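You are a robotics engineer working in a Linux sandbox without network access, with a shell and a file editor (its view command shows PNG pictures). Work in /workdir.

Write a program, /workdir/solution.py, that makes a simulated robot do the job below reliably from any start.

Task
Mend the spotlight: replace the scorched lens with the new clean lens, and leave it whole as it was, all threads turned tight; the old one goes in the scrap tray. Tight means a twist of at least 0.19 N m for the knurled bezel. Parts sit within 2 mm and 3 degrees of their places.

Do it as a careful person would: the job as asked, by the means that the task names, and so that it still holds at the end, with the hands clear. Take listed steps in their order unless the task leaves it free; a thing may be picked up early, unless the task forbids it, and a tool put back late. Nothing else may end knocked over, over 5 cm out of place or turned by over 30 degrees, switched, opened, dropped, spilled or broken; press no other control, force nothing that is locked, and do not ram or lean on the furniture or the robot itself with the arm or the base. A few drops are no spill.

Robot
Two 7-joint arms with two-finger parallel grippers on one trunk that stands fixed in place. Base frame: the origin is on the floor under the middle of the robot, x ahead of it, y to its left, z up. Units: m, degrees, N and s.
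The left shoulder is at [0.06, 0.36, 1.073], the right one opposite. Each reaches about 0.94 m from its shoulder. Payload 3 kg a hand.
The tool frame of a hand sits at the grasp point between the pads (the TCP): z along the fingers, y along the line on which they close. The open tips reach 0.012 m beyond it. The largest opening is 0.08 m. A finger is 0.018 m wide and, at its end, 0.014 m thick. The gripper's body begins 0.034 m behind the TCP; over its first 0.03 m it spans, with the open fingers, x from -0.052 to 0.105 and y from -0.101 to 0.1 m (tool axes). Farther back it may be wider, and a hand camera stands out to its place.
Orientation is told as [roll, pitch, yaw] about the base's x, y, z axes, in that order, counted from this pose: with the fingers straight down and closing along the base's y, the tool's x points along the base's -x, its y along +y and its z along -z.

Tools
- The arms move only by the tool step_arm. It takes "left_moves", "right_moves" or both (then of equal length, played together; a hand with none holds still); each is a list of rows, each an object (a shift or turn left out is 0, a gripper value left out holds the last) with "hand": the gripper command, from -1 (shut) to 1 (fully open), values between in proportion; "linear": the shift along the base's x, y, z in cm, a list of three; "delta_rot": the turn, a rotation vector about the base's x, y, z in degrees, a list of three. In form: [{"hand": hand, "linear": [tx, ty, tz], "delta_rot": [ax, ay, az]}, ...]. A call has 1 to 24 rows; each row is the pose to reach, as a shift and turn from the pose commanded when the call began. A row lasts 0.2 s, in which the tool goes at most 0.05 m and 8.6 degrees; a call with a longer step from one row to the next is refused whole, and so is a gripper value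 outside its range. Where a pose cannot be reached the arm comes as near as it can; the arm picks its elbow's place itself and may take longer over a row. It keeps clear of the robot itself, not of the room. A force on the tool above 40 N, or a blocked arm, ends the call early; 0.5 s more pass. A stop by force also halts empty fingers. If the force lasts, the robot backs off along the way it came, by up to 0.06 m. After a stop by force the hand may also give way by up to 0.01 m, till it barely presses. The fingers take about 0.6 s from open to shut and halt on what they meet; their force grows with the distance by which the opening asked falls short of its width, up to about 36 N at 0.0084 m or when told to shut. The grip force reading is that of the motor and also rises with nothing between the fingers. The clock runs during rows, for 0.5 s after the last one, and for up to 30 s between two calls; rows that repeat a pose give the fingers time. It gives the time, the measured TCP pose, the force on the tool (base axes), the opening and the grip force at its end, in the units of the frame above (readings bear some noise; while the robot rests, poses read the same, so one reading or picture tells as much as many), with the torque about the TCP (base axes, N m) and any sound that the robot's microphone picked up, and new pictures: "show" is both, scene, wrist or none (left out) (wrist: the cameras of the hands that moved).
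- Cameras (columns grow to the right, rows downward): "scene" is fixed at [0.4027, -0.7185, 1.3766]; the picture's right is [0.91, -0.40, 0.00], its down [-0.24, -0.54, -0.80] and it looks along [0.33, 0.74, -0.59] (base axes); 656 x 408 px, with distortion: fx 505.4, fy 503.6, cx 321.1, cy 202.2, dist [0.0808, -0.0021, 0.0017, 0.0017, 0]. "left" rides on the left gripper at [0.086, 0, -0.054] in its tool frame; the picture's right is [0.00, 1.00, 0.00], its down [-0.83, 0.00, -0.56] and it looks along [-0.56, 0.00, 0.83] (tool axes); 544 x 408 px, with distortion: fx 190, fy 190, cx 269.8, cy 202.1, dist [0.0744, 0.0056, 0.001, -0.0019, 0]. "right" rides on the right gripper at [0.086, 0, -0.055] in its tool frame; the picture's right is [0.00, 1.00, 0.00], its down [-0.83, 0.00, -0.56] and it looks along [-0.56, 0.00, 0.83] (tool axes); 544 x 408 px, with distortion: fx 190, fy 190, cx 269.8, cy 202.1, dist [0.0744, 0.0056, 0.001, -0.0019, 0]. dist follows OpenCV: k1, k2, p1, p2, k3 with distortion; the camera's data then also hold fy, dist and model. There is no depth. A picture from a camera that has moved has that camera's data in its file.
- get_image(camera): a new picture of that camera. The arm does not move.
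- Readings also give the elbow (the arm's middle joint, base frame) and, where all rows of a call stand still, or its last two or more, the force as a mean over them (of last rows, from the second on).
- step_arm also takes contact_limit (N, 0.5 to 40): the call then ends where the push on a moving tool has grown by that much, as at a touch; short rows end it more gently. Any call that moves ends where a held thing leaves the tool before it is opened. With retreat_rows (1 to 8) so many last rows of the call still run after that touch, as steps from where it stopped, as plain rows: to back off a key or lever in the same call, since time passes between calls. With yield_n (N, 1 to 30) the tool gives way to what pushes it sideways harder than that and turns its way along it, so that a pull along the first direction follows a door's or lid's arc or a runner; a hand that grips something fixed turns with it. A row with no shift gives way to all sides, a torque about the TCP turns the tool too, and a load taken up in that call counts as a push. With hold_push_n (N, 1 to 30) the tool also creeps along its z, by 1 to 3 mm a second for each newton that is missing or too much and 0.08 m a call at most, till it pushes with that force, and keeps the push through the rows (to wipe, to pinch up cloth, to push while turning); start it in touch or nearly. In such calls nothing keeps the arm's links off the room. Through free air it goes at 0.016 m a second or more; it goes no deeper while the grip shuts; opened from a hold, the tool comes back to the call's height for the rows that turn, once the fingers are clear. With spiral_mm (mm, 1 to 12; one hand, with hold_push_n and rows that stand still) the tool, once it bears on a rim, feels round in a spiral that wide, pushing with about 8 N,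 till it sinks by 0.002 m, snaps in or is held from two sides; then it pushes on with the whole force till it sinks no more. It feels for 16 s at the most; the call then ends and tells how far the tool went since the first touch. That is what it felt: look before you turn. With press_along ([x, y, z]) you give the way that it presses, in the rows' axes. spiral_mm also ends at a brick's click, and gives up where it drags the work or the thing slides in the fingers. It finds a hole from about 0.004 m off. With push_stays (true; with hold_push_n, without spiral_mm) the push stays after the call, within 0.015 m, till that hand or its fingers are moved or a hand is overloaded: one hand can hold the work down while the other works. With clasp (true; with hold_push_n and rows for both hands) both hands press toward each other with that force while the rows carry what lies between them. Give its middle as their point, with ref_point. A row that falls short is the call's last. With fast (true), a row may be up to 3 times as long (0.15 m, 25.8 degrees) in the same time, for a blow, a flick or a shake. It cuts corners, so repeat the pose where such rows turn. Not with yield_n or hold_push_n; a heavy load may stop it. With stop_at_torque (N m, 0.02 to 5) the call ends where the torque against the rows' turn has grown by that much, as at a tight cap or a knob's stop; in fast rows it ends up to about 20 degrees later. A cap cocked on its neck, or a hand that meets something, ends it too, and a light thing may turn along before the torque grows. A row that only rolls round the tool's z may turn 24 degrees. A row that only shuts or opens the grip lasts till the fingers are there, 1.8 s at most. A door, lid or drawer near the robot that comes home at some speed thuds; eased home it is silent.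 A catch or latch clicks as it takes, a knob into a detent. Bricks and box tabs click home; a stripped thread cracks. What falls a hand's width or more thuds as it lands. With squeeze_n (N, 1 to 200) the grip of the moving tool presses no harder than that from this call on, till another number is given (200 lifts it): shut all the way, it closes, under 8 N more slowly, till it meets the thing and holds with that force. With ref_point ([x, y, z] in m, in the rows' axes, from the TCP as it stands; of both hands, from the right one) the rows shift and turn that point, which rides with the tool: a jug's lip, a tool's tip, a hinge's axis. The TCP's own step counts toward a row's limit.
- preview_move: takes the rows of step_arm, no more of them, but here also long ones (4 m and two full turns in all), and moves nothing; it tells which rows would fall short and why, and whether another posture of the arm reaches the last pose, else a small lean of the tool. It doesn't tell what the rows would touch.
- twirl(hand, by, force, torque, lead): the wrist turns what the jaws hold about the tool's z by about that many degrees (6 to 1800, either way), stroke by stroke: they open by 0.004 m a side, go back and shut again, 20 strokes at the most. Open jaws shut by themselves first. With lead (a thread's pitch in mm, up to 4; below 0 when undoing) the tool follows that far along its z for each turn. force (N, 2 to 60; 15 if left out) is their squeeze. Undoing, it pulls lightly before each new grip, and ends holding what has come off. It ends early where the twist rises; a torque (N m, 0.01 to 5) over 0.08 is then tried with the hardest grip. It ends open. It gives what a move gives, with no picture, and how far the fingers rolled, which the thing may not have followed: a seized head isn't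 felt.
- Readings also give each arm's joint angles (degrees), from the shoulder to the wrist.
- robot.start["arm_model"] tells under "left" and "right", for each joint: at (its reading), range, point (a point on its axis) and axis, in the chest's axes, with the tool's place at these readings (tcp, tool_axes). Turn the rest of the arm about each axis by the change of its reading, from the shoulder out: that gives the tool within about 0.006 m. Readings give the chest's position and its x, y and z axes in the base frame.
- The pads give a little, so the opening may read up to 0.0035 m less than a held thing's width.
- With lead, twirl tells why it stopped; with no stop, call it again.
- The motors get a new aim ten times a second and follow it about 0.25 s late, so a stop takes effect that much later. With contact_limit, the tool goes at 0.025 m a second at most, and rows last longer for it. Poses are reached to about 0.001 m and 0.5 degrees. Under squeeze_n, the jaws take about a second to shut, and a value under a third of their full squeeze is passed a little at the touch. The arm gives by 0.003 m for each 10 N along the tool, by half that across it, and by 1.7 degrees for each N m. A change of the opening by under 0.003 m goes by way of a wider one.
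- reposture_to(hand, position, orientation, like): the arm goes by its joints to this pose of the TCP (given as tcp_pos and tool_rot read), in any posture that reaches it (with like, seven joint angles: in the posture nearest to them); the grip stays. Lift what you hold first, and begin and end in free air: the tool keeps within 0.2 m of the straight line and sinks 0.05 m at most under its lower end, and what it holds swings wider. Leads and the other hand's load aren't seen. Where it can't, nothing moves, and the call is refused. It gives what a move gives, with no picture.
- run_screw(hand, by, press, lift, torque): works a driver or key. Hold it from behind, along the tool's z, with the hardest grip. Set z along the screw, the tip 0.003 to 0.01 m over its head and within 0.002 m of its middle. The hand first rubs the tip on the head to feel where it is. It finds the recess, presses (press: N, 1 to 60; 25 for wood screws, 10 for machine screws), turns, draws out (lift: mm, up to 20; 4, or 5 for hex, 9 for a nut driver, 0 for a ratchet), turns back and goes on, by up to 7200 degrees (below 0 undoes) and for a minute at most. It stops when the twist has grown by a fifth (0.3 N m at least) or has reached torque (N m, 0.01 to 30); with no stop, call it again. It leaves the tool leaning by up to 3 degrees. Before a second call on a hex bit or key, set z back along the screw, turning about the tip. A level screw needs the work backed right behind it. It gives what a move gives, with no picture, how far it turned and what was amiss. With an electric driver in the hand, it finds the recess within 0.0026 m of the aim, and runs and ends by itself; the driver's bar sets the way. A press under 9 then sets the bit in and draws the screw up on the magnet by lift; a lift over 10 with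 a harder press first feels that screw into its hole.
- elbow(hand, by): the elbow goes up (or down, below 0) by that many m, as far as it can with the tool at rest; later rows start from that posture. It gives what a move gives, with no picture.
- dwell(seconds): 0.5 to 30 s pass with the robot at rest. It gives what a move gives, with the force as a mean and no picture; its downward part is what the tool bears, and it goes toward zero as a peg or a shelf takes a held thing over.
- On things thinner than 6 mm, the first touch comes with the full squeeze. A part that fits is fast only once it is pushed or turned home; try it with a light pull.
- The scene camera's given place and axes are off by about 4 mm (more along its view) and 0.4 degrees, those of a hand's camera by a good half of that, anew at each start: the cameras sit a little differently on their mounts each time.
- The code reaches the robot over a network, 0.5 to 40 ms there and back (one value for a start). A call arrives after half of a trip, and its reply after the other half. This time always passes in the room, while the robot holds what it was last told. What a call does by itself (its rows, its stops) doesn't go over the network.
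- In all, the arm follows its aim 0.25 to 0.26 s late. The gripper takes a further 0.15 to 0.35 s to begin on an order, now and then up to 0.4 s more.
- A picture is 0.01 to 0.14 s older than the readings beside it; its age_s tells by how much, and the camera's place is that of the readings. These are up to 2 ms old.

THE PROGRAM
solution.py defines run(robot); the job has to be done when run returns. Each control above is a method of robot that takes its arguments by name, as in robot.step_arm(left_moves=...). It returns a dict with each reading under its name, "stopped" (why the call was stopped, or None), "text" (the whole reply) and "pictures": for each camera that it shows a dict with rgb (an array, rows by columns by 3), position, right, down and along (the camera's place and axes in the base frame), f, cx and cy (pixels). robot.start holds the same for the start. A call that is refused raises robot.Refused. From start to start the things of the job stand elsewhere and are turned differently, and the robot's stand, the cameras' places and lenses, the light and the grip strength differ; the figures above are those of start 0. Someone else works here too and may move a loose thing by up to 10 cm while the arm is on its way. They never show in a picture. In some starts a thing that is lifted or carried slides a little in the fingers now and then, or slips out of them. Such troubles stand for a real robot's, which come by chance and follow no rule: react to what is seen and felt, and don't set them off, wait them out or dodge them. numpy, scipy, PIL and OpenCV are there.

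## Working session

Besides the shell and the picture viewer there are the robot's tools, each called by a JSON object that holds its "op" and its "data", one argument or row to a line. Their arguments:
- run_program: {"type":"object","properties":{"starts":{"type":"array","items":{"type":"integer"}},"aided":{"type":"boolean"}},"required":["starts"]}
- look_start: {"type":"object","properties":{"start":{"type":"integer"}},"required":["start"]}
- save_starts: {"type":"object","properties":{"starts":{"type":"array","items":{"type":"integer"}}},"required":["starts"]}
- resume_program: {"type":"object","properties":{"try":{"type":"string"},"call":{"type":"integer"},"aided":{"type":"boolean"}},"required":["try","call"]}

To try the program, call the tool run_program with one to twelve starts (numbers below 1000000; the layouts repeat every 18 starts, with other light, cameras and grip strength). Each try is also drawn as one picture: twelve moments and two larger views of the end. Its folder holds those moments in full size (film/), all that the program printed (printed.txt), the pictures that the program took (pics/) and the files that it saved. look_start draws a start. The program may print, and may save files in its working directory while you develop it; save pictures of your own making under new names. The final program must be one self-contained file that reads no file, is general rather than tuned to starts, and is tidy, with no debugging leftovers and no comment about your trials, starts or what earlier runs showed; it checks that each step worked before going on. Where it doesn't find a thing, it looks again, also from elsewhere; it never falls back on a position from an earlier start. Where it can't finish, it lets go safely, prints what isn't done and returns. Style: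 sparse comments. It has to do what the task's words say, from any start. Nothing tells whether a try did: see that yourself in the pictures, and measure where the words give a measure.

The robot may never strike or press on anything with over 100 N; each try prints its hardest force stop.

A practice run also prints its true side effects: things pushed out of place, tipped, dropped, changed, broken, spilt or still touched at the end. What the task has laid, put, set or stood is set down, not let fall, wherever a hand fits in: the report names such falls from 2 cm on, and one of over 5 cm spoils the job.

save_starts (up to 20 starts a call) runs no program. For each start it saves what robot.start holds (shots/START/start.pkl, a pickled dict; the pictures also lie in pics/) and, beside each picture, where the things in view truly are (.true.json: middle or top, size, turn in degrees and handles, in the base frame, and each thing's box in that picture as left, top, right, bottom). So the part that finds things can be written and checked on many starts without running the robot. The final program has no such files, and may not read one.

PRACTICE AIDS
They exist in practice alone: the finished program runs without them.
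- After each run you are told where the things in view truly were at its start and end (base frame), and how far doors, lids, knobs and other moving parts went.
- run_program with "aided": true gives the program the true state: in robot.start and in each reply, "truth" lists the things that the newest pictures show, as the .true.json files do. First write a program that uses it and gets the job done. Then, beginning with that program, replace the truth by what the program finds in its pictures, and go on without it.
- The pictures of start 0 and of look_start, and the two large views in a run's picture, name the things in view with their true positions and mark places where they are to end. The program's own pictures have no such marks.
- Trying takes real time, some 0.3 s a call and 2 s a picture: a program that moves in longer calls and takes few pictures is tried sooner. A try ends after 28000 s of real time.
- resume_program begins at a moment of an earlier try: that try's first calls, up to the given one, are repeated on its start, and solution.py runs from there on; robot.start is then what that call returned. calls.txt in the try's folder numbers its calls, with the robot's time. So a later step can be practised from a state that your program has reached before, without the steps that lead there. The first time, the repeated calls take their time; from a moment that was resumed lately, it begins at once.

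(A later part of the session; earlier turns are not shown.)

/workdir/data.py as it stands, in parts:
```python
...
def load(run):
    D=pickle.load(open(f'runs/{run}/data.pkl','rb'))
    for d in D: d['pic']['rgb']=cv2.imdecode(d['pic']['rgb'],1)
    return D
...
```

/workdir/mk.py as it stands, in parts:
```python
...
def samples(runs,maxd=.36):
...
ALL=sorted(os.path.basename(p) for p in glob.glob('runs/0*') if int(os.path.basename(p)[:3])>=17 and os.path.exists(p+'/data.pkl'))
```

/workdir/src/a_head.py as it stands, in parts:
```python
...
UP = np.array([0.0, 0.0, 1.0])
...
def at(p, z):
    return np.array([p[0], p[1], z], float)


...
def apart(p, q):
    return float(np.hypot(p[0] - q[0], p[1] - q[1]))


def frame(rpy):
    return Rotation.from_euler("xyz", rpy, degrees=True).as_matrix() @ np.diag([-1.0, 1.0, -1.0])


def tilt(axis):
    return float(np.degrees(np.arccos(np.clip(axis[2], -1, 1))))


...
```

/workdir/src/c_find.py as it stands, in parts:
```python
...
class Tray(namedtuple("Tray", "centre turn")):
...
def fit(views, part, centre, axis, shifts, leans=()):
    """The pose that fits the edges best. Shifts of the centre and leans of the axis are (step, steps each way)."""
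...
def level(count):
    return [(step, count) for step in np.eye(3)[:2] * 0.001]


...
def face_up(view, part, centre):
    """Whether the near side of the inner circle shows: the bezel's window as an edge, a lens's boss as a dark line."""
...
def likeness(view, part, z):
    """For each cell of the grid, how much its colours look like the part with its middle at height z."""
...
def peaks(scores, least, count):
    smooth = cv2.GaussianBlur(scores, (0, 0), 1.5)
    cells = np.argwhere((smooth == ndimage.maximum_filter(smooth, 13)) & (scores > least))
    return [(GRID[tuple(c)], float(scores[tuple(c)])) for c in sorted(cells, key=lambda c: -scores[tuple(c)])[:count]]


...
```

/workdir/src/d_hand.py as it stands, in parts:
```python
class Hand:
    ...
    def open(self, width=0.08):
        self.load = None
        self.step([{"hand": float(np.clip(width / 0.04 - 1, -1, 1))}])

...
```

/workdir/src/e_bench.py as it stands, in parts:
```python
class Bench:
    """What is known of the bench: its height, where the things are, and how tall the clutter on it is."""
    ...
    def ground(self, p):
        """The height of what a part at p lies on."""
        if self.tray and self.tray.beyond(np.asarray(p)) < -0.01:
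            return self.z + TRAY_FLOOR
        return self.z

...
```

```bash
cd /workdir && cat src/f_job.py
```

```text
Plan = namedtuple("Plan", "cost hand p e")


class Job:
    def __init__(self, robot):
        self.hands = [Hand(robot, "left"), Hand(robot, "right")]
        self.arm = self.bench = self.top_reading = None
        self.last_seen, self.failed_plans = {}, []
        self.to_undo, self.scrapped = THREAD, False

    # Looking

    def look(self, hand):
        bench, view = self.bench, hand.look()
        bench.carve(view)
        if not bench.tray or tray_moved(view, bench.tray, bench.z):
            self.last_seen["tray"] = bench.tray.centre if bench.tray else self.last_seen.get("tray", bench.spot)
            bench.tray = find_tray([view], bench.z)
            say('      tray', bench.tray)  #DBG
        return view

    def note(self, part, pose):
        if pose:
            self.bench.parts[part], self.last_seen[part] = pose, pose.centre
        else:
            self.bench.parts.pop(part, None)
        return pose

    def spot_part(self, view, part):
        return self.note(part, self.bench.locate([view], part, self.last_seen.get(part)))

    def views_round(self, hint):
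        """Pictures of a place from above, then from other sides and with the other hand."""
        first = min(self.hands, key=lambda hand: (not hand.load, hand.parked))
        for hand in (first, *(h for h in self.hands if h is not first and not first.load)):
            self.use(hand)
            for shift, turn, height in ((0, 0, 0.19), (0, 85, 0.19), (0, 170, 0.22), (0.1, -50, 0.28), (0.1, 50, 0.28)):
                p = at(hint, self.bench.z + (TRANSIT if hand.load else height)) - shift * unit(at(hint - hand.shoulder, 0))
                p[0] = min(p[0], self.bench.spot[0] + 0.03)
                while hand.stretch(p, [0, 0, 0]) > REACH - 0.03:
                    p -= 0.01 * unit(at(p - hand.shoulder, 0))
                self.rise(hand)
                hand.move(p, [0, 0, hand.bearing(p) + hand.sign * turn])
                yield self.look(hand)

    def search(self, part):
        bench = self.bench
        for view in self.views_round(self.last_seen.get(part, at(bench.spot, 0))):
            if self.spot_part(view, part):
                return bench.parts[part]
            seated = at(bench.spot, bench.z + SEAT + part.foot)
            if any(bench.on_spotlight(p) for p, _ in peaks(likeness(view, part, seated[2] + 0.004), 0.55, 3)):
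                return self.note(part, Pose(seated, UP, 0))
        raise Hitch(f"the {part.name} is not to be seen")

    def tray(self):
        hint = at(self.last_seen.get("tray", self.bench.spot), 0)
        if not self.bench.tray and not any(self.bench.tray for _ in self.views_round(hint)):
            raise Hitch("the scrap tray is not to be seen")
        return self.bench.tray

    # Moving about

    def rise(self, hand):
        if hand.p[2] < self.bench.z + TRANSIT - 0.002:
            hand.move(at(hand.p, self.bench.z + TRANSIT), stride=0.025)

    def park(self, hand):
        if not hand.parked:
            if self.bench:
                self.rise(hand)
            hand.move(hand.shoulder * [1, 1.25, 1] + [0.36, 0, -0.02], [0, 0, 0])
            hand.parked = True

    def use(self, hand):
        for other in self.hands:
            if other is not hand:
                self.park(other)

    def hover(self, hand, p, e):
        self.use(hand)
        self.rise(hand)
        hand.move(at(p, self.bench.z + TRANSIT), e)

    def carry(self, hand, p, e):
        """Takes the load to above p, no higher than the things on the way call for."""
        bench, part = self.bench, hand.load
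        heights = widen(bench.heights(), 0.012)
        count = int(max(apart(p, hand.p) / 0.012, np.linalg.norm(e - hand.e) / 6)) + 2
        places, turns = np.linspace(hand.p, p, count), np.linspace(hand.e, e, count)
        body, load = hand_points(2 * part.radius), drum(part.radius, 0) - UP * hand.hang
        need = [least_height(heights, q, np.vstack([body @ frame(a).T, load])) for q, a in zip(places, turns)]
        need = np.minimum(ndimage.maximum_filter1d(need, 3) + 0.015, TRANSIT) + bench.z
        need[-1] = max(need[-1], p[2] + 0.015)
        need = np.minimum(np.maximum.accumulate(need), np.maximum.accumulate(need[::-1])[::-1])
        corners = np.flatnonzero(np.r_[1, np.abs(np.diff(need, 2)) > 1e-4, 1])
        if not hand.follow([(at(places[k], need[k]), turns[k]) for k in corners], stride=0.03):
            raise Hitch(f"the {part.name} met something on its way")

    def plan(self, hands, p, opening, leans, without=None, level_lean=0, heading=None, sweep=()):
        """The hand and orientation that reach p with most room and least lean; None if p is out of reach."""
        heights = self.bench.heights(without)
        tight, roomy = widen(heights, 0.004), widen(heights + 0.01 * (heights > 0.01), 0.02)
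        points, plans = hand_points(opening), []
        for hand, lean in itertools.product(hands, leans):
            q, (low, high) = p + UP * 0.003 * (lean != 0), hand.yaws(p)
            for yaw in np.linspace(low, high, 25) if heading is None else np.arange(low + (heading - low) % 180, high, 180):
                e, *others = [np.array([0, pitch, yaw]) for pitch in (lean, *sweep)]
                if max(hand.stretch(q, a) for a in (e, *others)) > REACH:
                    continue
                round_tcp = np.vstack([points @ frame(a).T for a in (e, *others)])
                clash, crowd = (max(0, least_height(h, q, round_tcp) + self.bench.z - q[2]) for h in (tight, roomy))
                cost = (100 * (clash > 0.001) + 3000 * clash + 200 * crowd + 0.02 * abs(yaw - hand.e[2])
                        + 20 * (lean != level_lean) + 0.7 * abs(lean - level_lean) + 35 * (hand is not hands[0]))
                cost += 60 * sum(old.hand is hand and apart(old.p, q) < 0.02 and np.abs(old.e - e).max() < 25
                                 for old in self.failed_plans)
                plans.append(Plan(cost, hand, q, e))
        return min(plans, key=lambda plan: plan.cost, default=None)

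    def descend(self, plan, z):
        try:
            plan.hand.lower(z)
        except Slipped:
            raise
        except Hitch:
            self.failed_plans.append(plan)
            raise

    # Picking up and setting down

    def take(self, hand, part, hang):
        hand.shut(part)
        hand.load, hand.hang, hand.lean = part, hang, round(hand.e[1])
        self.note(part, None)

    def pick(self, part, hands):
        """Grips the part wherever it lies, looking at it again on the way down in case it was moved."""
        bench, opening = self.bench, min(0.08, 2 * part.radius + 0.022)
        for _ in range(5):
            pose = bench.parts.get(part) or self.search(part)
            if bench.on_spotlight(pose.centre):
                return self.pick_off_spotlight(part)
            plan = self.plan(hands, pose.centre + UP * part.grip, opening, LEANS, without=part)
            say('   plan', part.name, plan and (round(plan.cost), plan.hand.side, plan.p, plan.e))  #DBG
            if not plan:
                self.note(part, None)
                raise Hitch(f"the {part.name} is out of reach")
            hand = plan.hand
            self.hover(hand, plan.p, plan.e)
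            hand.open(opening)
            for height in (0.045, 0.0):
                seen = self.spot_part(self.look(hand), part)
                if not seen or apart(seen.centre, pose.centre) > 0.008:
                    break
                hand.settle(at(seen.centre, hand.p[2]))
                self.descend(plan, plan.p[2] + height)
            else:
                hand.settle(at(seen.centre, plan.p[2]))
                self.take(hand, part, plan.p[2] - seen.centre[2] + part.foot)
                return hand
        raise Hitch(f"the {part.name} is not where it was seen")

    def over_spotlight(self, yaw=None):
        low, high = self.arm.yaws(self.bench.spot)
        yaw = np.clip(self.arm.e[2], low, high) if yaw is None else yaw
        self.hover(self.arm, self.bench.spot, [0, 0, yaw])

    def pick_off_spotlight(self, part):
        """Shutting the fingers one way and then across it centres a part that lies askew."""
        bench, hand = self.bench, self.arm
        grip = at(bench.spot, bench.z + SEAT + part.foot + part.grip)
        low, high = hand.yaws(bench.spot)
        self.over_spotlight()
        hand.open()
        askew = bench.parts[part].score == 0
        self.note(part, None)
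        hand.settle(at(grip, hand.p[2]))
        hand.lower(grip[2] + 0.003 * askew)
        if askew:
            hand.shut(part)
            hand.open()
            hand.roll(hand.e[2] + (90 if hand.e[2] < (low + high) / 2 else -90))
            hand.shut(part)
            hand.open()
        hand.settle(grip)
        self.take(hand, part, part.foot + part.grip)
        return hand

    def holder(self, part):
        return next((hand for hand in self.hands if hand.load is part), None)

    def touch_down(self, plan):
        """Lowers the load onto the place; it is an obstacle if it touches too high."""
        hand = plan.hand
        self.descend(plan, min(hand.p[2], plan.p[2] + 0.012))
        z = hand.feel(plan.p[2] - 0.015)
        if z is None or z > plan.p[2] + 0.012:
            self.failed_plans.append(plan)
            raise Hitch(f"the {hand.load.name} did not come down where it should")

    def release(self, hand, play):
        part = hand.load
        self.last_seen[part] = hand.p.copy()
        hand.open(2 * part.radius + play)
        hand.move(hand.p + UP * 0.06, stride=0.02)
        return self.spot_part(self.look(hand), part)

    def turn_over(self, hand, tilts):
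        """Turns the load about the line between the pads, a quarter turn from each of the tilts.

        Before each quarter turn it rests on the bench with the fingers loosely round it, so it cannot roll away.
        """
        part, yaw, place = hand.load, hand.e[2], at(hand.p, self.bench.z)
        ahead = -frame([0, 0, yaw])[:, 0]
        for start in tilts:
            grip = UP * 0.004 - ahead * 0.004 if start == 90 else UP * (part.grip + 0.002)
            hand.open(2 * part.radius + 0.01)
            hand.move(e=[0, SWEEP[0], yaw], p=place + UP * depth(part, start) + grip, stride=0.01, swing=6)
            self.take(hand, part, hand.p[2] - place[2])
            lifted = place + UP * (np.hypot(part.radius, part.foot) + 0.005)
            turns = np.linspace([0, SWEEP[0], yaw], [0, SWEEP[1], yaw], 12)
            if not hand.follow([(lifted + frame(e) @ frame(turns[0]).T @ grip, e) for e in turns]):
                raise Hitch(f"the {part.name} met something as it was turned over")
            if hand.feel(self.bench.z + 0.005) is None:
                raise Hitch(f"the {part.name} did not come down where it should")
            place += ahead * 0.005

    def lay_aside(self, hand, taker, tilts=()):
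        """Sets the load down on a free piece of bench where the taker can grip it upright."""
        bench, part = self.bench, hand.load
        self.use(hand)
        for _ in range(3):
            room = ndimage.distance_transform_edt(bench.heights() < 0.01) * CELL
            room = np.minimum(room, bench.on_bench())
            from_spot = np.linalg.norm(GRID - bench.spot, axis=-1)
            merit = np.minimum(room, 0.075) - 0.15 * np.abs(from_spot - 0.12) - (room < part.radius + 0.012)
            for one, limit in ((taker, 0.78), (hand, 0.78 + 0.003 * abs(hand.lean))):
                merit -= np.linalg.norm(GRID - one.shoulder[:2], axis=-1) > limit
            options = []
            while merit.max() > -0.1 and len(options) < 8:
                cell = np.unravel_index(merit.argmax(), merit.shape)
                down = self.plan([hand], at(GRID[cell], bench.z + hand.hang), 2 * part.radius + 0.016, [hand.lean],
                                 level_lean=hand.lean, sweep=SWEEP if tilts else ())
                up = self.plan([taker], at(GRID[cell], bench.z + part.foot + part.grip), 0.08, [0])
                if down and up:
                    options.append((down.cost + up.cost - 600 * merit[cell], len(options), down))
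                merit -= np.linalg.norm(GRID - GRID[cell], axis=-1) < 0.025
            if not options:
                raise Hitch(f"there is no free place for the {part.name}")
            plan = min(options)[2]
            say('   aside', part.name, round(plan.cost), plan.p, plan.e, [round(o[0]) for o in options])  #DBG
            self.carry(hand, plan.p, plan.e)
            view = self.look(hand)
            below = at(plan.p, bench.z + 0.005) + drum(part.radius + 0.01, 0)
            if max(sample(view.masks[key], view.project(below)).mean() for key in ("tray", NEW)) < 0.1:
                self.touch_down(plan)
                self.turn_over(hand, tilts)
                return self.release(hand, 0.016)
            self.failed_plans.append(plan)
        raise Hitch(f"there is no free place for the {part.name}")

    def seat(self, part):
        """Puts the part on the spotlight and lets go once it has sunk to its place."""
        bench, arm = self.bench, self.arm
        for _ in range(3):
            hand = self.holder(part) or self.pick(part, self.hands)
            if hand is arm and hand.lean == 0:
                break
            self.lay_aside(hand, arm)
        else:
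            raise Hitch(f"the {part.name} cannot be gripped upright")
        self.use(arm)
        low, high = arm.yaws(bench.spot)
        seated = at(bench.spot, bench.z + SEAT + part.foot)
        self.carry(arm, seated + UP * part.grip, np.array([0, 0, np.clip(arm.e[2], low, high)]))

        view = self.look(arm)
        pose = in_hand(view, part)
        slide = pose.centre - view.tcp - view.axes[:, 2] * part.grip
        ray = unit(pose.centre - view.place)
        slide -= ray * np.clip(slide @ ray, -0.003, 0.003)
        say('   in hand', part.name, 1000 * view.axes.T @ slide, round(tilt(pose.axis), 1), round(pose.score, 2))  #DBG
        if tilt(pose.axis) > 6 or abs(slide[2]) > 0.005 or np.linalg.norm(slide) > 0.008:
            self.lay_aside(arm, arm)
            raise Hitch(f"the {part.name} has slid in the fingers")

        aim = seated + UP * part.grip - slide
        clear = 0.012 if part is NEW else 0.024
        arm.settle(at(aim, arm.p[2]))
        arm.settle(aim + UP * clear)
        home = max(aim[2], bench.z + RIM + TIPS if part is NEW else 0) + 0.0025
        z = arm.feel(aim[2] - 0.006)
        for width in (4, 7):
            if z is not None and z > home:
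                arm.step([{"linear": [0, 0, 0]}] * 3, hold_push_n=8, spiral_mm=width)
                arm.sync()
                z = arm.p[2]
        say('   seat', part.name, z and round(1000 * (z - aim[2]), 1), 1000 * (arm.p - aim))  #DBG
        if z is None or z > home:
            self.lay_aside(arm, arm)
            raise Hitch(f"the {part.name} does not go onto its seat")
        arm.open(2 * part.radius + 0.022)
        self.note(part, Pose(seated, UP, 0))

    def gauge(self, opening):
        """The height of what stands on the spotlight, felt with the fingertips."""
        bench, arm = self.bench, self.arm
        arm.move(at(arm.p, bench.z + TOP + TIPS + 0.012))
        arm.open(opening)
        arm.settle(at(bench.spot, bench.z + TOP + TIPS + 0.012))
        z = arm.feel(bench.z + TOP + TIPS - 0.012)
        arm.move(at(bench.spot, bench.z + TOP + 0.028))
        arm.open()
        if z is None:
            raise Hitch("nothing is felt on top of the spotlight")
        return z - TIPS

    # The thread

    def grip_bezel(self, yaw, left_to_turn):
        bench, arm = self.bench, self.arm
        grip = at(bench.spot, bench.z + TOP - BEZEL.foot + BEZEL.grip + PITCH * np.clip(left_to_turn, 0, THREAD) / 360)
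        arm.open()
        arm.roll(yaw)
        if arm.p[2] > grip[2] + 0.005:
            arm.settle(at(grip, arm.p[2]))
            arm.lower(grip[2])
        arm.settle(grip)
        arm.shut(BEZEL)

    def unscrew(self):
        """Undoes the bezel stroke by stroke until a light pull lifts it."""
        arm = self.arm
        low, high = arm.yaws(self.bench.spot)
        if apart(arm.p, self.bench.spot) > 0.005:
            self.over_spotlight(low)
        for _ in range(THREAD // STROKE + 4):
            self.grip_bezel(low, THREAD - self.to_undo)
            arm.roll(high, swing=10 if self.to_undo >= THREAD else 22, stop_at_torque=1.2)
            self.to_undo -= arm.e[2] - low
            if self.to_undo <= 0:
                arm.load, arm.hang, arm.lean = BEZEL, BEZEL.foot + BEZEL.grip, 0
                if arm.go(arm.p + UP * 0.008, stride=0.002, contact_limit=6):
                    return
                arm.load = None
        raise Hitch("the bezel does not come off its thread")

    def screw_on(self):
        """Turns the bezel until the twist is well over the least asked; the angle turned, or None if it stays loose."""
        arm = self.arm
        low, high = arm.yaws(self.bench.spot)
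        turned = 0
        while turned < THREAD + 2 * STROKE:
            self.grip_bezel(high, THREAD - turned)
            brisk = np.clip(THREAD - 120 - turned, 0, STROKE)
            free = brisk < 10 or arm.roll(high - brisk, swing=22 if turned else 12, stop_at_torque=0.3)
            if free and arm.e[2] > low + 1:
                free = arm.roll(low, swing=6, stop_at_torque=0.15)
            # A stop lets the wrist spring back, so the last of the twist is put on in small steps.
            for _ in range(0 if free else 18):
                arm.roll(arm.e[2] - 2)
                if arm.read("moment")[2] > TWIST:
                    arm.rest()
                    if arm.read("moment")[2] > TWIST - 0.06:
                        turned += high - arm.e[2]
                        arm.open()
                        return turned
            turned += max(high - arm.e[2], 30)
        arm.open()
        return None

    # The steps

    def survey(self):
        views = []
        for ahead, aside, up in ((0.58, 0.19, -0.04), (0.5, 0.17, 0.04), (0.62, 0.25, 0.04), (0.42, 0.22, 0.0)):
            for hand in sorted(self.hands, key=lambda hand: -abs(hand.p[1])):
                hand.go([hand.shoulder[0] + ahead, -aside * hand.sign, hand.shoulder[2] + up], [0, 0, 0])
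            views += [hand.look() for hand in self.hands]
            centre = find_spotlight(views[-2:])
            if centre is not None:
                break
        else:
            raise Hitch("the spotlight is not to be seen")
        say('   spotlight', centre)  #DBG
        self.bench = bench = Bench(centre[2] + BEZEL.foot - TOP, centre[:2])
        self.hands.sort(key=lambda hand: apart(hand.shoulder, centre))
        self.arm = arm = self.hands[0]

        self.use(arm)
        low, high = arm.yaws(centre)
        arm.move(at(centre, bench.z + TOP + 0.08), [0, 0, arm.bearing(centre)])
        close = [arm.look()]
        arm.roll(high)
        arm.lower(bench.z + TOP + 0.03)
        for yaw in np.linspace(high, low, 4):
            arm.roll(yaw)
            close.append(arm.look())
        bench.spot = calibrate(close, centre)[1][:2]
        bench.z = self.gauge(0.044) - TOP
        arm.camera_error, centre = calibrate(close, at(bench.spot, bench.z + TOP - BEZEL.foot))
        bench.spot = centre[:2]
        say('   calibrated', bench.z, bench.spot, 1000 * arm.camera_error)  #DBG

        for view in views + close:
            bench.carve(view)
        bench.tray = find_tray(views[-2:], bench.z)
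        for some in (views[-2:], *([view] for view in views + close)):
            if self.note(NEW, bench.locate(some, NEW)):
                break
        self.note(OLD, Pose(at(bench.spot, bench.z + SEAT + OLD.foot), UP, 1))
        self.tray()
        if NEW not in bench.parts:
            self.search(NEW)

    def remove_bezel(self):
        if BEZEL not in self.last_seen and not self.holder(BEZEL):
            self.unscrew()
        if not self.holder(BEZEL):
            if not self.bench.on_spotlight(self.search(BEZEL).centre):
                return
            self.pick(BEZEL, self.hands)
        self.lay_aside(self.holder(BEZEL), self.arm)

    def plan_tray(self, hand, tray):
        plans = []
        for shift in (0, 0.014):
            p = at(tray.centre, self.bench.z + TRAY_FLOOR + hand.hang) - shift * unit(at(tray.centre - hand.shoulder[:2], 0))
            leans = {lean for lean in LEANS if abs(lean - hand.lean) <= 30} | {hand.lean}
            plans.append(self.plan([hand], p, 2 * OLD.radius + 0.008, sorted(leans), level_lean=hand.lean))
        plans = [plan._replace(cost=plan.cost + 3 * k) for k, plan in enumerate(plans) if plan]
        return min(plans, key=lambda plan: plan.cost, default=None)

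    def in_tray(self, pose):
        return self.tray().beyond(pose.centre) < -0.012

    def scrap_old_lens(self):
        hand = self.holder(OLD) or self.pick(OLD, self.hands)
        for _ in range(4):
            tray = self.tray()
            plan = self.plan_tray(hand, tray)
            say('   plan tray', plan and (round(plan.cost), plan.hand.side, plan.p, plan.e))  #DBG
            if not plan:
                other = self.hands[hand is self.arm]
                self.lay_aside(hand, other)
                hand = self.pick(OLD, [other])
                continue
            self.carry(hand, plan.p, plan.e)
            self.look(hand)
            if self.bench.tray is tray:
                self.touch_down(plan)
                if not self.in_tray(self.release(hand, 0.008) or self.search(OLD)):
                    raise Hitch("the scorched lens is not in the tray")
                return
        raise Hitch("the scrap tray is not where it was seen")

    def fit_clean_lens(self):
        bench = self.bench
        self.seat(NEW)
        shoulder = self.gauge(0.036) - bench.z
        pose = fit([self.look(self.arm)], NEW, bench.parts[NEW].centre, UP, level(6))
        say('   lens', round(shoulder, 4), 1000 * (pose.centre[:2] - bench.spot), round(pose.score, 2))  #DBG
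        if abs(shoulder - (SEAT + NEW.foot + NEW.height / 2)) > 0.0022 or apart(pose.centre, bench.spot) > 0.003:
            raise Hitch("the clean lens does not lie flat in its seat")

    def fit_bezel(self):
        if self.to_undo > 0:
            self.unscrew()
        self.seat(BEZEL)
        self.to_undo = THREAD
        turned = self.screw_on()
        proud = self.gauge(0.044) - self.bench.z - TOP
        say('   screwed', turned, round(1000 * proud, 2))  #DBG
        if turned is None or proud > 0.0013:
            self.to_undo = THREAD - 360 * proud / PITCH + 180
            raise Hitch("the bezel is not down and tight")

    def check_tray(self):
        if self.holder(OLD) or not self.in_tray(self.search(OLD)):
            self.scrap_old_lens()

    def attempt(self, step):
        for tries_left in range(5, -1, -1):
            try:
                return step()
            except Hitch as hitch:
                say('HITCH', step.__name__, repr(hitch))  #DBG
                if isinstance(hitch, Slipped):
                    part, place = hitch.args
                    self.note(part, None)
                    self.last_seen[part] = place
                    for hand in self.hands:
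                        if not hand.parked:
                            hand.open()
                    hitch = Hitch(f"the {part.name} slipped from the fingers")
                if not tries_left:
                    raise hitch

    def withdraw(self):
        for hand in self.hands:
            if hand.load:
                try:
                    self.lay_aside(hand, hand)
                except Hitch:
                    hand.feel(self.bench.z + hand.hang - 0.005)
        for hand in sorted(self.hands, key=lambda hand: hand.parked):
            if not hand.parked:
                hand.open(min(0.08, hand.read("gripper_width") + 0.012))
            self.park(hand)


def run(robot):
    job = Job(robot)
    steps = [("find the spotlight, the clean lens and the tray", job.survey),
             ("take the bezel off", job.remove_bezel),
             ("put the scorched lens in the scrap tray", job.scrap_old_lens),
             ("put the clean lens in", job.fit_clean_lens),
             ("screw the bezel on tight", job.fit_bezel),
             ("see that the scorched lens is still in the tray", job.check_tray)]
    try:
        while steps:
            say('==', steps[0][0])  #DBG
            job.attempt(steps[0][1])
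            steps.pop(0)
        print("Done: the clean lens is in, the bezel is tight and the scorched lens is in the tray.")
    except (Hitch, robot.Refused) as reason:
        print(f"Stopped: {reason}. Not done: {'; '.join(name for name, _ in steps)}.")
    try:
        job.attempt(job.withdraw)
    except (Hitch, robot.Refused) as reason:
        print(f"The hands are not clear: {reason}.")
```

```bash
cd /workdir && cat src/z_dbg.py && echo ------- && cat x_drop.py && echo ------- && cat x_flip.py && echo ------- && cat tl2.py mk.py data.py && echo ---- && ls runs
```

```text
import pickle, time
np.set_printoptions(suppress=True, linewidth=220, precision=4)
LOG = open('log.txt', 'w'); CALLS = open('moves.txt', 'w'); DATA = []; NOW = [0, 0]
def say(*a):
    print(f'[{NOW[1]} {NOW[0]}]', *a, file=LOG); LOG.flush(); print(*a, file=CALLS)
def log(h, rows, options):
    r = h.reply; NOW[0] = r['t']; NOW[1] += 1
    extra = [l[:130] for l in r['text'].split('\n') if not l.startswith(('left', 'right', 'chest', 't:', 'picture', 'new pic'))]
    print(NOW[1], h.side[0], r['t'], len(rows), rows[-1].get('hand', ''), options or '', h.read('tcp_pos'), h.read('tool_rot'), 'F', h.read('contact_force'), 'Mz', h.read('moment')[2], 'w', h.read('gripper_width'), extra or '', file=CALLS); CALLS.flush()
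    if any('heard' in l for l in extra): say('HEARD', extra)
def keep(h):
    d = dict(h.reply['pictures'][h.side]); d['rgb'] = cv2.imencode('.png', d['rgb'])[1]
    DATA.append(dict(tag=NOW[1], cam=h.side, pic=d, truth=h.reply.get('truth'), tcp=h.read('tcp_pos'), rot=h.read('tool_rot'), w=h.read('gripper_width'), load=h.load and h.load.name, err=h.camera_error, hue=h.hue))
    pickle.dump(DATA, open('data.pkl', 'wb'))
    if h.reply.get('truth'): say('      truth', [(t['name'][:5], t['centre'], t['tilt']) for t in h.reply['truth'] if t['name'] in ('knurled bezel', 'scorched lens', 'clean lens', 'scrap tray')])
-------

def run(robot):
    job = Job(robot); rng = np.random.default_rng(int(abs(robot.start['left_tcp_pos'][0]) * 1e6))
    NAMES = {BEZEL: 'knurled bezel', OLD: 'scorched lens', NEW: 'clean lens'}
    T = {}
    look0 = Hand.look
    def look(self):
        v = look0(self)
        for t in self.reply.get('truth') or []: T[t['name']] = t
        return v
    Hand.look = look
    job.survey(); job.unscrew(); arm, bench = job.arm, job.bench
    def locate(views, part, hint=None):
        t = T[NAMES[part]]; return Pose(np.array(t['centre']), UP, 1)
    bench.locate = locate
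    def drop(hand, part):
        d = rng.uniform(0.008, 0.04); a = rng.uniform(100, 260)
        p = at(bench.spot + d * np.array([np.cos(np.radians(a)), np.sin(np.radians(a))]), bench.z + TOP + hand.hang)
        before = T[NAMES[part]]['tilt']
        job.carry(hand, p, np.array([0, hand.lean, hand.e[2]]))
        hand.open(); hand.rest(); hand.rest()
        job.rise(hand); T.pop(NAMES[part]); hand.move(hand.p + UP * 0.06); job.look(hand)
        t = T.get(NAMES[part])
        if not t:
            for _ in job.views_round(at(bench.spot, 0)):
                t = T.get(NAMES[part])
                if t: break
        say('DROP', part.name, 'off', round(1000 * d), 'dir', round(a), 'tilt0', before, '->', t and (t['centre'], t['tilt'], 'dist', round(1000 * apart(t['centre'], bench.spot))))
        if not t or t['centre'][2] < 0.7: return False
        c = np.array(t['centre'])
        if t['tilt'] > 3 or bench.on_spotlight(c):
            for _ in zip(range(3), job.views_round(c)): pass
        job.note(part, Pose(c, UP, 0))
        return min(t['tilt'], 180 - t['tilt']) < 20
    for part in (BEZEL, OLD, NEW):
        for k in range(3):
            try:
                hand = job.holder(part) or job.pick(part, job.hands)
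                if hand is not arm: job.lay_aside(hand, arm); hand = job.pick(part, [arm])
                if not drop(hand, part): break
            except Hitch as h:
                say('HITCH', repr(h))
                for hand in job.hands: hand.open()
                break
        if part is not NEW and part in bench.parts and bench.on_spotlight(bench.parts[part].centre):
            try: job.lay_aside(job.pick(part, job.hands), arm)
            except Hitch as h: say('HITCH', repr(h))
-------

def run(robot):
    job = Job(robot)
    NAMES = {BEZEL: 'knurled bezel', OLD: 'scorched lens', NEW: 'clean lens'}
    T = {}
    look0 = Hand.look
    def look(self):
        v = look0(self)
        for t in self.reply.get('truth') or []: T[t['name']] = t
        return v
    Hand.look = look
    job.survey(); job.unscrew(); arm, bench = job.arm, job.bench
    bench.locate = lambda views, part, hint=None: Pose(np.array(T[NAMES[part]]['centre']), UP, 1)
    def show(part, what):
        t = T[NAMES[part]]; say('STATE', what, part.name, t['centre'], t['tilt'], t['yaw'], arm.e, arm.read('joint angles'))
        for _ in zip(range(3), job.views_round(np.array(t['centre']))): pass
        t = T[NAMES[part]]; say('  later', t['centre'], t['tilt'], t['yaw'])
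        return np.array(t['centre'])
    for part in (BEZEL, NEW, OLD):
        try:
            hand = job.holder(part) or job.pick(part, job.hands)
            if hand is not arm or hand.lean: job.lay_aside(hand, arm); job.pick(part, [arm])
            job.lay_aside(arm, arm, (0,)); yaw = arm.e[2]
            c = show(part, 'edge')
            plan = job.plan([arm], c + UP * 0.004, 0.08, LEANS, without=part, heading=yaw)
            job.hover(arm, plan.p, plan.e); arm.open(); job.look(arm); arm.settle(at(plan.p, arm.p[2])); arm.lower(plan.p[2] + 0.045); job.look(arm); arm.lower(plan.p[2]); job.take(arm, part, plan.p[2] - bench.z)
            job.lay_aside(arm, arm, (90,))
            show(part, 'flat')
            job.pick(part, [arm]); job.lay_aside(arm, arm, (180, 90))
            show(part, 'turned')
            if T[NAMES[part]]['tilt'] > 90 and part is not OLD: job.pick(part, [arm]); job.lay_aside(arm, arm)
            if part is BEZEL: job.pick(part, [arm]); job.lay_aside(arm, arm)
        except Hitch as h:
            say('HITCH', repr(h))
            for hand in job.hands: hand.open()
-------
from data import *
import time,json
np.set_printoptions(suppress=True,precision=4,linewidth=200)
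exec(''.join(open(f'src/{n}.py').read() for n in ('a_head','b_view','c_find','e_bench')))
def say(*a): pass
BYNAME={p.name:p for p in (BEZEL,OLD,NEW)}
PART={'knurled bezel':BEZEL,'scorched lens':OLD,'clean lens':NEW}
def views(r,tags=None):
    D=[d for d in load(r) if tags is None or d['tag'] in tags]
    for d in D:
        d['T']={x['name']:x for x in d['truth'] or []}
        d['v']=View(d['pic'],d['hue'],d['tcp'],frame(d['rot']),float(d['w']),BYNAME.get(d['load'])); d['v'].correct(d['err'])
    return D
def draw(d,part,poses,half=60,sc=4):
    v=d['v']; o=(v.project(poses[0].centre)-half).astype(int); o=np.clip(o,0,[544-2*half,408-2*half])
    im=cv2.resize(d['pic']['rgb'][o[1]:o[1]+2*half,o[0]:o[0]+2*half],None,fx=sc,fy=sc,interpolation=cv2.INTER_CUBIC); im=cv2.convertScaleAbs(im,alpha=1.4)
    for f,col in zip(poses,((255,0,0),(0,0,255),(255,255,255))):
        out=rim(f.axis,60)[0]
        for r,h in ((part.radius,part.height/2),(part.radius,-part.height/2),(part.inner,part.height/2+part.rise)):
            for u in (v.project(f.centre+r*out+h*f.axis)-o+.5)*sc-.5: cv2.circle(im,tuple(int(round(x)) for x in u),1,col,-1)
    return im
# sample list of (run, tag, part) with the part at rest and in view
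from tl2 import *
import glob,os,sys
def samples(runs,maxd=.36):
    for r in runs:
        for d in load(r):
            v=None
            for t in d['truth'] or []:
                if t['name'] not in PART: continue
                part=PART[t['name']]; c=np.array(t['centre'])
                if d['load']==part.name or c[2]<.7: continue
                if v is None:
                    v=View(d['pic'],d['hue'],d['tcp'],frame(d['rot']),float(d['w']),BYNAME.get(d['load'])); v.correct(d['err'])
                dist=np.linalg.norm(c-v.place)
                if dist>maxd: continue
                u=v.project(c+drum(.02,.008))
                if (u<3).any() or (u[:,0]>540).any() or sample(v.masks['seen'],u).mean()<.85: continue
                T={x['name']:x for x in d['truth']}
                yield r,d,v,part,t,c,dist,T
ALL=sorted(os.path.basename(p) for p in glob.glob('runs/0*') if int(os.path.basename(p)[:3])>=17 and os.path.exists(p+'/data.pkl'))
import pickle,cv2,numpy as np,glob
def load(run):
    D=pickle.load(open(f'runs/{run}/data.pkl','rb'))
    for d in D: d['pic']['rgb']=cv2.imdecode(d['pic']['rgb'],1)
    return D
def mont(ims,cols,out,sc=1):
    ims=[i if i.ndim==3 else np.dstack([i]*3) for i in ims]
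    ims=[cv2.resize(np.clip(i,0,255).astype(np.uint8),None,fx=sc,fy=sc,interpolation=cv2.INTER_AREA if sc<1 else cv2.INTER_CUBIC) for i in ims]
    h=max(i.shape[0] for i in ims); w=max(i.shape[1] for i in ims)
    M=np.zeros((h*((len(ims)+cols-1)//cols),w*cols,3),np.uint8)
    for k,i in enumerate(ims): M[k//cols*h:k//cols*h+i.shape[0],k%cols*w:k%cols*w+i.shape[1]]=i
    cv2.imwrite(out,M[:,:,::-1])
RUNS=['013_start13']+[f'014_start{s}' for s in (4,5,16,19,24,27)]
----
002_start3
003_start3
004_start3
005_start3
006_start3
007_start3
008_start3
009_start3
010_start3
011_start0
013_start13
014_start16
014_start19
014_start24
014_start27
014_start4
014_start5
015_start27
016_start27
017_start27
018_start22
018_start27
019_start36
019_start37
019_start38
019_start39
019_start41
019_start42
019_start43
019_start52
020_start44
020_start45
020_start46
020_start47
020_start48
020_start49
021_start54
021_start60
021_start61
```

```bash
cd /workdir && cat t13.py; echo -----; cat t14.py; echo ------; cat t15.py; ls runs/021* | head -50; cat shots/0/*.true.json 2>/dev/null | head -c 1500; ls shots/0 shots/0/*
```

```text
from mk import *
for r in [x for x in ALL if x[:3] in('020','021')]:
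    D=load(r)
    for k in range(len(D)-2):
        tri=D[k:k+3]; z=[d['tcp'][2] for d in tri]
        if not(abs(z[0]-.93)<.003 and abs(z[1]-.93)<.003 and abs(z[2]-.96)<.003): continue
        V=[d['v'] for d in views(r,[d['tag'] for d in tri])]
        for t in tri[0]['truth']:
            if t['name'] not in PART: continue
            c=np.array(t['centre']); part=PART[t['name']]
            if apart(c,tri[0]['tcp'])>(.05 if t['tilt']==0 else .15) or c[2]<.7: continue
            floor=.74+RIM*(c[2]>.8); t0=time.time()
            g=fit_fallen(V,part,c+[.008,-.006,0],floor); t1=time.time()
            herr=(np.degrees(np.arctan2(g.axis[1],g.axis[0]))-t['yaw'])%180-90
            lk=[sample(ndimage.maximum_filter(likeness(v,part,g.centre[2]),9),((g.centre[:2]-GRID[0,0])/CELL)[::-1][None])[0] for v in V]
            print(r[-2:],tri[0]['tag'],part.name[:5],'top' if c[2]>.8 else '',t['tilt'],'-> tilt %.0f'%tilt(g.axis),'herr %.0f'%herr if t['tilt']==90 else '',(1000*(g.centre-c)).round(),'score %.2f'%g.score,np.round(lk,2),'%.1fs'%(t1-t0))
-----
from mk import *
ims=[];ms=[]
for r,tags in (('021_start54',(84,86,88)),('021_start60',(84,86)),('021_start61',(120,122)),('020_start46',(75,77))):
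    for d in views(r,tags):
        c=np.array(d['T']['knurled bezel']['centre']); v=d['v']; u=v.project(c); half=55; o=np.clip((u-half).astype(int),0,[544-2*half,408-2*half])
        crop=lambda a: cv2.resize(a[o[1]:o[1]+2*half,o[0]:o[0]+2*half],(160,160),interpolation=cv2.INTER_CUBIC)
        ims.append(cv2.convertScaleAbs(crop(d['pic']['rgb']),alpha=1.4)); ms.append(crop(np.dstack([v.masks[BEZEL],v.masks['bare'],v.masks['seen']])*255))
mont(ims+ms,9,'tmp/a.png')
------
from mk import *
import sys
out=[]
for r in [x for x in ALL if x[:3] in('020','021')][int(sys.argv[1])::2]:
    D=load(r); t=[x for x in D[2]['truth'] if x['name']=='knurled bezel'][0]; bench=Bench(.74,np.array(t['centre'][:2]))
    for d in views(r,[d['tag'] for d in D[:7]]): bench.carve(d['v'])
    n=0
    for k in range(len(D)-2):
        tri=D[k:k+3]; z=[d['tcp'][2] for d in tri]
        if not(abs(z[0]-.93)<.003 and abs(z[1]-.93)<.003 and abs(z[2]-.96)<.003): continue
        n+=1
        if r[:3]=='021' and n%2==0: continue
        DV=views(r,[d['tag'] for d in tri]); V=[d['v'] for d in DV]; T={**DV[2]['T'],**DV[1]['T'],**DV[0]['T']}
        for name,part in PART.items():
            c=np.array(T[name]['centre']) if name in T else np.array([9,9,9.])
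            for pose in bench.traces(V[0],part,tri[0]['tcp'])[:3]:
                true=np.linalg.norm(pose.centre-c)<.025; j=b=None
                if apart(pose.centre,tri[0]['tcp'])<.1:
                    g=fit_fallen(V,part,pose.centre,.74+RIM*bench.on_spotlight(pose.centre)); j=round(g.score,2)
                    cell=tuple(np.round((g.centre[:2]-GRID[0,0])/CELL).astype(int)); b=round(float(np.mean([blob(v,part,g.centre[2])[cell] for v in V])),2)
                out.append((part.name,true,round(pose.score,2),j,b,r[-2:],tri[0]['tag'],pose.centre.round(3),bench.on_spotlight(pose.centre),T.get(name,{}).get('tilt')))
pickle.dump(out,open(f'tmp/tr{sys.argv[1]}.pkl','wb'))
runs/021_start54:
calls.txt
data.pkl
film
film.png
log.txt
moves.txt
pics
printed.txt
solution.py

runs/021_start60:
calls.txt
data.pkl
film
film.png
log.txt
moves.txt
pics
printed.txt
solution.py

runs/021_start61:
calls.txt
data.pkl
film
film.png
log.txt
moves.txt
pics
printed.txt
solution.py
shots/0/start.pkl

shots/0:
pics
start.pkl

shots/0/pics:
000_left.json
000_left.png
000_left.true.json
000_right.json
000_right.png
000_right.true.json
000_scene.json
000_scene.png
000_scene.true.json
```

```bash
cd /workdir && cat > t16.py <<'EOF'
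# locate / face_up on flipped, on-edge and upright parts, as the close-in looks see them
from mk import *
import sys
out=[]
for r in [x for x in ALL if x[:3] in('019','020','021')][int(sys.argv[1])::2]:
    D=load(r); t=[x for x in D[2]['truth'] if x['name']=='knurled bezel'][0]; bench=Bench(.74,np.array(t['centre'][:2]))
    for r_,d,v,part,t,c,dist,T in samples([r],.30):
        if c[2]>.8 or apart(c,d['tcp'])>.012: continue
        if 'scrap tray' in T: bench.tray=Tray(np.array(T['scrap tray']['centre'][:2]),np.radians(T['scrap tray']['yaw']))
        row=[r[:3]+r[-2:],d['tag'],part.name[:5],t['tilt'],round(d['tcp'][2]-c[2],3),round(tilt(-frame(d['rot'])[:,2]))]
        sc=likeness(v,part,.74+part.foot); pk=[x for x in peaks(sc,0.0,8) if apart(x[0],c)<.02]
        if not pk: out.append(row+[None]); continue
        p,alike=pk[0]; row.append(round(alike,2))
        for q in (part,part._replace(inner=0)):
            pose=fit([v],q,at(p,bench.ground(p)+part.foot),UP,level(9))
            row+=[round(alike+2*pose.score+.3,2),round(1000*apart(pose.centre,c),1),bool(face_up(v,part,pose.centre))]
        out.append(row)
pickle.dump(out,open(f'tmp/lo{sys.argv[1]}.pkl','wb'))
EOF
(OMP_NUM_THREADS=1 python t16.py 0 & OMP_NUM_THREADS=1 python t16.py 1; wait) 2>&1 | tail; python - <<'EOF'
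import pickle,numpy as np
O=sum([pickle.load(open(f'/workdir/tmp/lo{k}.pkl','rb')) for k in (0,1)],[])
print(len(O))
import collections
G=collections.defaultdict(list)
for o in O:
    t=o[3]; cls='flat' if t<15 else 'flip' if t>165 else 'edge' if 75<t<105 else 'tilt'
    G[o[2],cls,'close' if o[4]<.066 else 'mid' if o[4]<.1 else 'far', 'lean' if o[5]>3 else ''].append(o)
for k in sorted(G):
    L=[o for o in G[k] if o[6] is not None]; n=len(G[k])
    if not L: print(k,n,'none'); continue
    a=np.array([o[6:] for o in L],float)
    print(k,n,'nopeak',n-len(L),'alike min %.2f'%a[:,0].min(),'| ring score %.2f-%.2f err %.1f up %d'%(a[:,1].min(),a[:,1].max(),a[:,2].max(),a[:,3].sum()),'| free score %.2f-%.2f err %.1f up %d'%(a[:,4].min(),a[:,4].max(),a[:,5].max(),a[:,6].sum()))
EOF
```

```text
310
('bezel', 'edge', 'close', '') 3 nopeak 0 alike min 0.28 | ring score 0.82-1.13 err 15.1 up 0 | free score 0.88-1.23 err 7.6 up 0
('bezel', 'edge', 'close', 'lean') 3 none
('bezel', 'edge', 'far', '') 15 nopeak 10 alike min 0.33 | ring score 1.06-1.12 err 13.0 up 0 | free score 1.20-1.34 err 9.1 up 0
('bezel', 'flat', 'close', '') 22 nopeak 0 alike min 0.90 | ring score 2.35-2.54 err 1.2 up 22 | free score 2.20-2.36 err 1.3 up 22
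('bezel', 'flat', 'close', 'lean') 1 nopeak 0 alike min 1.00 | ring score 2.50-2.50 err 0.1 up 1 | free score 2.36-2.36 err 0.3 up 1
('bezel', 'flat', 'far', '') 23 nopeak 0 alike min 0.97 | ring score 2.46-2.69 err 1.6 up 23 | free score 2.28-2.55 err 2.1 up 23
('bezel', 'flat', 'far', 'lean') 1 nopeak 0 alike min 0.98 | ring score 2.62-2.62 err 0.3 up 1 | free score 2.46-2.46 err 0.9 up 1
('bezel', 'flat', 'mid', 'lean') 4 nopeak 0 alike min 1.00 | ring score 2.52-2.76 err 1.0 up 4 | free score 1.99-2.37 err 1.0 up 4
('bezel', 'flip', 'close', '') 6 nopeak 0 alike min 0.67 | ring score 1.65-1.77 err 1.4 up 0 | free score 1.92-2.05 err 1.4 up 0
('bezel', 'flip', 'far', '') 14 nopeak 0 alike min 0.57 | ring score 1.65-1.96 err 6.8 up 7 | free score 1.94-2.17 err 4.2 up 0
('bezel', 'flip', 'mid', 'lean') 3 nopeak 0 alike min 0.56 | ring score 1.97-2.12 err 0.5 up 3 | free score 1.60-1.77 err 0.7 up 3
('bezel', 'tilt', 'far', '') 3 nopeak 2 alike min 0.66 | ring score 1.77-1.77 err 3.2 up 0 | free score 1.83-1.83 err 2.9 up 0
('clean', 'edge', 'close', '') 2 nopeak 0 alike min 0.91 | ring score 1.67-1.89 err 20.1 up 0 | free score 1.88-2.00 err 13.0 up 0
('clean', 'edge', 'close', 'lean') 3 nopeak 0 alike min 0.44 | ring score 1.18-1.60 err 13.3 up 0 | free score 1.04-1.70 err 13.3 up 2
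('clean', 'edge', 'far', '') 14 nopeak 0 alike min 0.47 | ring score 1.26-2.04 err 6.4 up 4 | free score 1.31-2.22 err 10.6 up 2
('clean', 'edge', 'far', 'lean') 1 nopeak 0 alike min 1.00 | ring score 1.87-1.87 err 12.9 up 0 | free score 2.08-2.08 err 10.9 up 0
('clean', 'flat', 'close', '') 18 nopeak 0 alike min 0.76 | ring score 2.01-2.57 err 1.3 up 18 | free score 2.26-2.74 err 2.1 up 18
('clean', 'flat', 'close', 'lean') 8 nopeak 0 alike min 0.94 | ring score 2.40-2.53 err 1.5 up 8 | free score 2.55-2.73 err 1.3 up 8
('clean', 'flat', 'far', '') 28 nopeak 0 alike min 0.57 | ring score 1.81-2.68 err 3.1 up 27 | free score 2.13-2.86 err 2.2 up 27
('clean', 'flat', 'far', 'lean') 8 nopeak 0 alike min 0.91 | ring score 2.44-2.59 err 2.4 up 8 | free score 2.65-2.83 err 2.0 up 8
('clean', 'flat', 'mid', '') 3 nopeak 0 alike min 1.00 | ring score 2.43-2.57 err 1.9 up 3 | free score 2.62-2.75 err 2.4 up 3
('clean', 'flat', 'mid', 'lean') 7 nopeak 0 alike min 0.98 | ring score 2.49-2.56 err 1.7 up 7 | free score 2.23-2.69 err 1.4 up 7
('clean', 'flip', 'close', '') 3 nopeak 0 alike min 0.76 | ring score 1.91-2.17 err 2.5 up 0 | free score 2.27-2.54 err 1.5 up 0
('clean', 'flip', 'close', 'lean') 2 nopeak 0 alike min 0.71 | ring score 2.05-2.37 err 2.2 up 0 | free score 2.39-2.75 err 0.6 up 0
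('clean', 'flip', 'far', '') 21 nopeak 0 alike min 0.24 | ring score 1.53-2.60 err 3.2 up 0 | free score 1.85-2.87 err 2.6 up 0
('clean', 'flip', 'far', 'lean') 2 nopeak 0 alike min 0.63 | ring score 1.86-2.49 err 1.7 up 0 | free score 2.35-2.81 err 1.5 up 0
('clean', 'flip', 'mid', 'lean') 3 nopeak 0 alike min 1.00 | ring score 2.10-2.13 err 1.8 up 0 | free score 2.21-2.22 err 1.2 up 0
('scorc', 'edge', 'close', '') 1 nopeak 0 alike min 0.80 | ring score 1.46-1.46 err 0.8 up 0 | free score 1.72-1.72 err 1.4 up 0
('scorc', 'edge', 'close', 'lean') 4 nopeak 0 alike min 0.28 | ring score 0.99-1.58 err 13.1 up 1 | free score 0.84-1.67 err 13.5 up 1
('scorc', 'edge', 'far', '') 10 nopeak 0 alike min 0.27 | ring score 0.97-1.70 err 9.7 up 6 | free score 1.08-1.94 err 11.8 up 8
('scorc', 'edge', 'far', 'lean') 2 nopeak 0 alike min 0.84 | ring score 1.60-1.73 err 11.7 up 2 | free score 1.73-1.89 err 7.9 up 1
('scorc', 'edge', 'mid', 'lean') 1 nopeak 0 alike min 0.64 | ring score 1.39-1.39 err 4.2 up 0 | free score 1.22-1.22 err 0.9 up 0
('scorc', 'flat', 'close', '') 3 nopeak 0 alike min 0.66 | ring score 1.69-1.92 err 1.3 up 3 | free score 1.77-2.03 err 0.6 up 3
('scorc', 'flat', 'close', 'lean') 1 nopeak 0 alike min 0.30 | ring score 0.96-0.96 err 1.2 up 1 | free score 0.99-0.99 err 0.8 up 1
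('scorc', 'flat', 'far', '') 23 nopeak 1 alike min 0.25 | ring score 1.45-2.36 err 4.6 up 21 | free score 1.48-2.52 err 8.1 up 22
('scorc', 'flat', 'far', 'lean') 1 nopeak 0 alike min 0.68 | ring score 1.63-1.63 err 1.8 up 1 | free score 1.65-1.65 err 1.6 up 1
('scorc', 'flat', 'mid', '') 8 nopeak 0 alike min 0.28 | ring score 1.41-2.24 err 1.4 up 8 | free score 1.51-2.43 err 1.0 up 8
('scorc', 'flat', 'mid', 'lean') 4 nopeak 0 alike min 0.74 | ring score 2.02-2.24 err 2.3 up 4 | free score 1.78-2.36 err 1.5 up 4
('scorc', 'flip', 'close', '') 4 nopeak 0 alike min 0.07 | ring score 0.97-1.79 err 3.6 up 0 | free score 1.11-2.02 err 1.7 up 0
('scorc', 'flip', 'close', 'lean') 1 nopeak 0 alike min 0.97 | ring score 1.94-1.94 err 0.5 up 0 | free score 2.25-2.25 err 0.4 up 0
('scorc', 'flip', 'far', '') 22 nopeak 0 alike min 0.11 | ring score 0.92-2.12 err 7.2 up 1 | free score 1.23-2.36 err 2.8 up 1
('scorc', 'flip', 'far', 'lean') 1 nopeak 0 alike min 0.92 | ring score 1.97-1.97 err 0.9 up 0 | free score 2.27-2.27 err 0.8 up 0
('scorc', 'flip', 'mid', 'lean') 3 nopeak 0 alike min 0.99 | ring score 1.79-1.90 err 0.5 up 0 | free score 1.91-1.97 err 0.7 up 0
```

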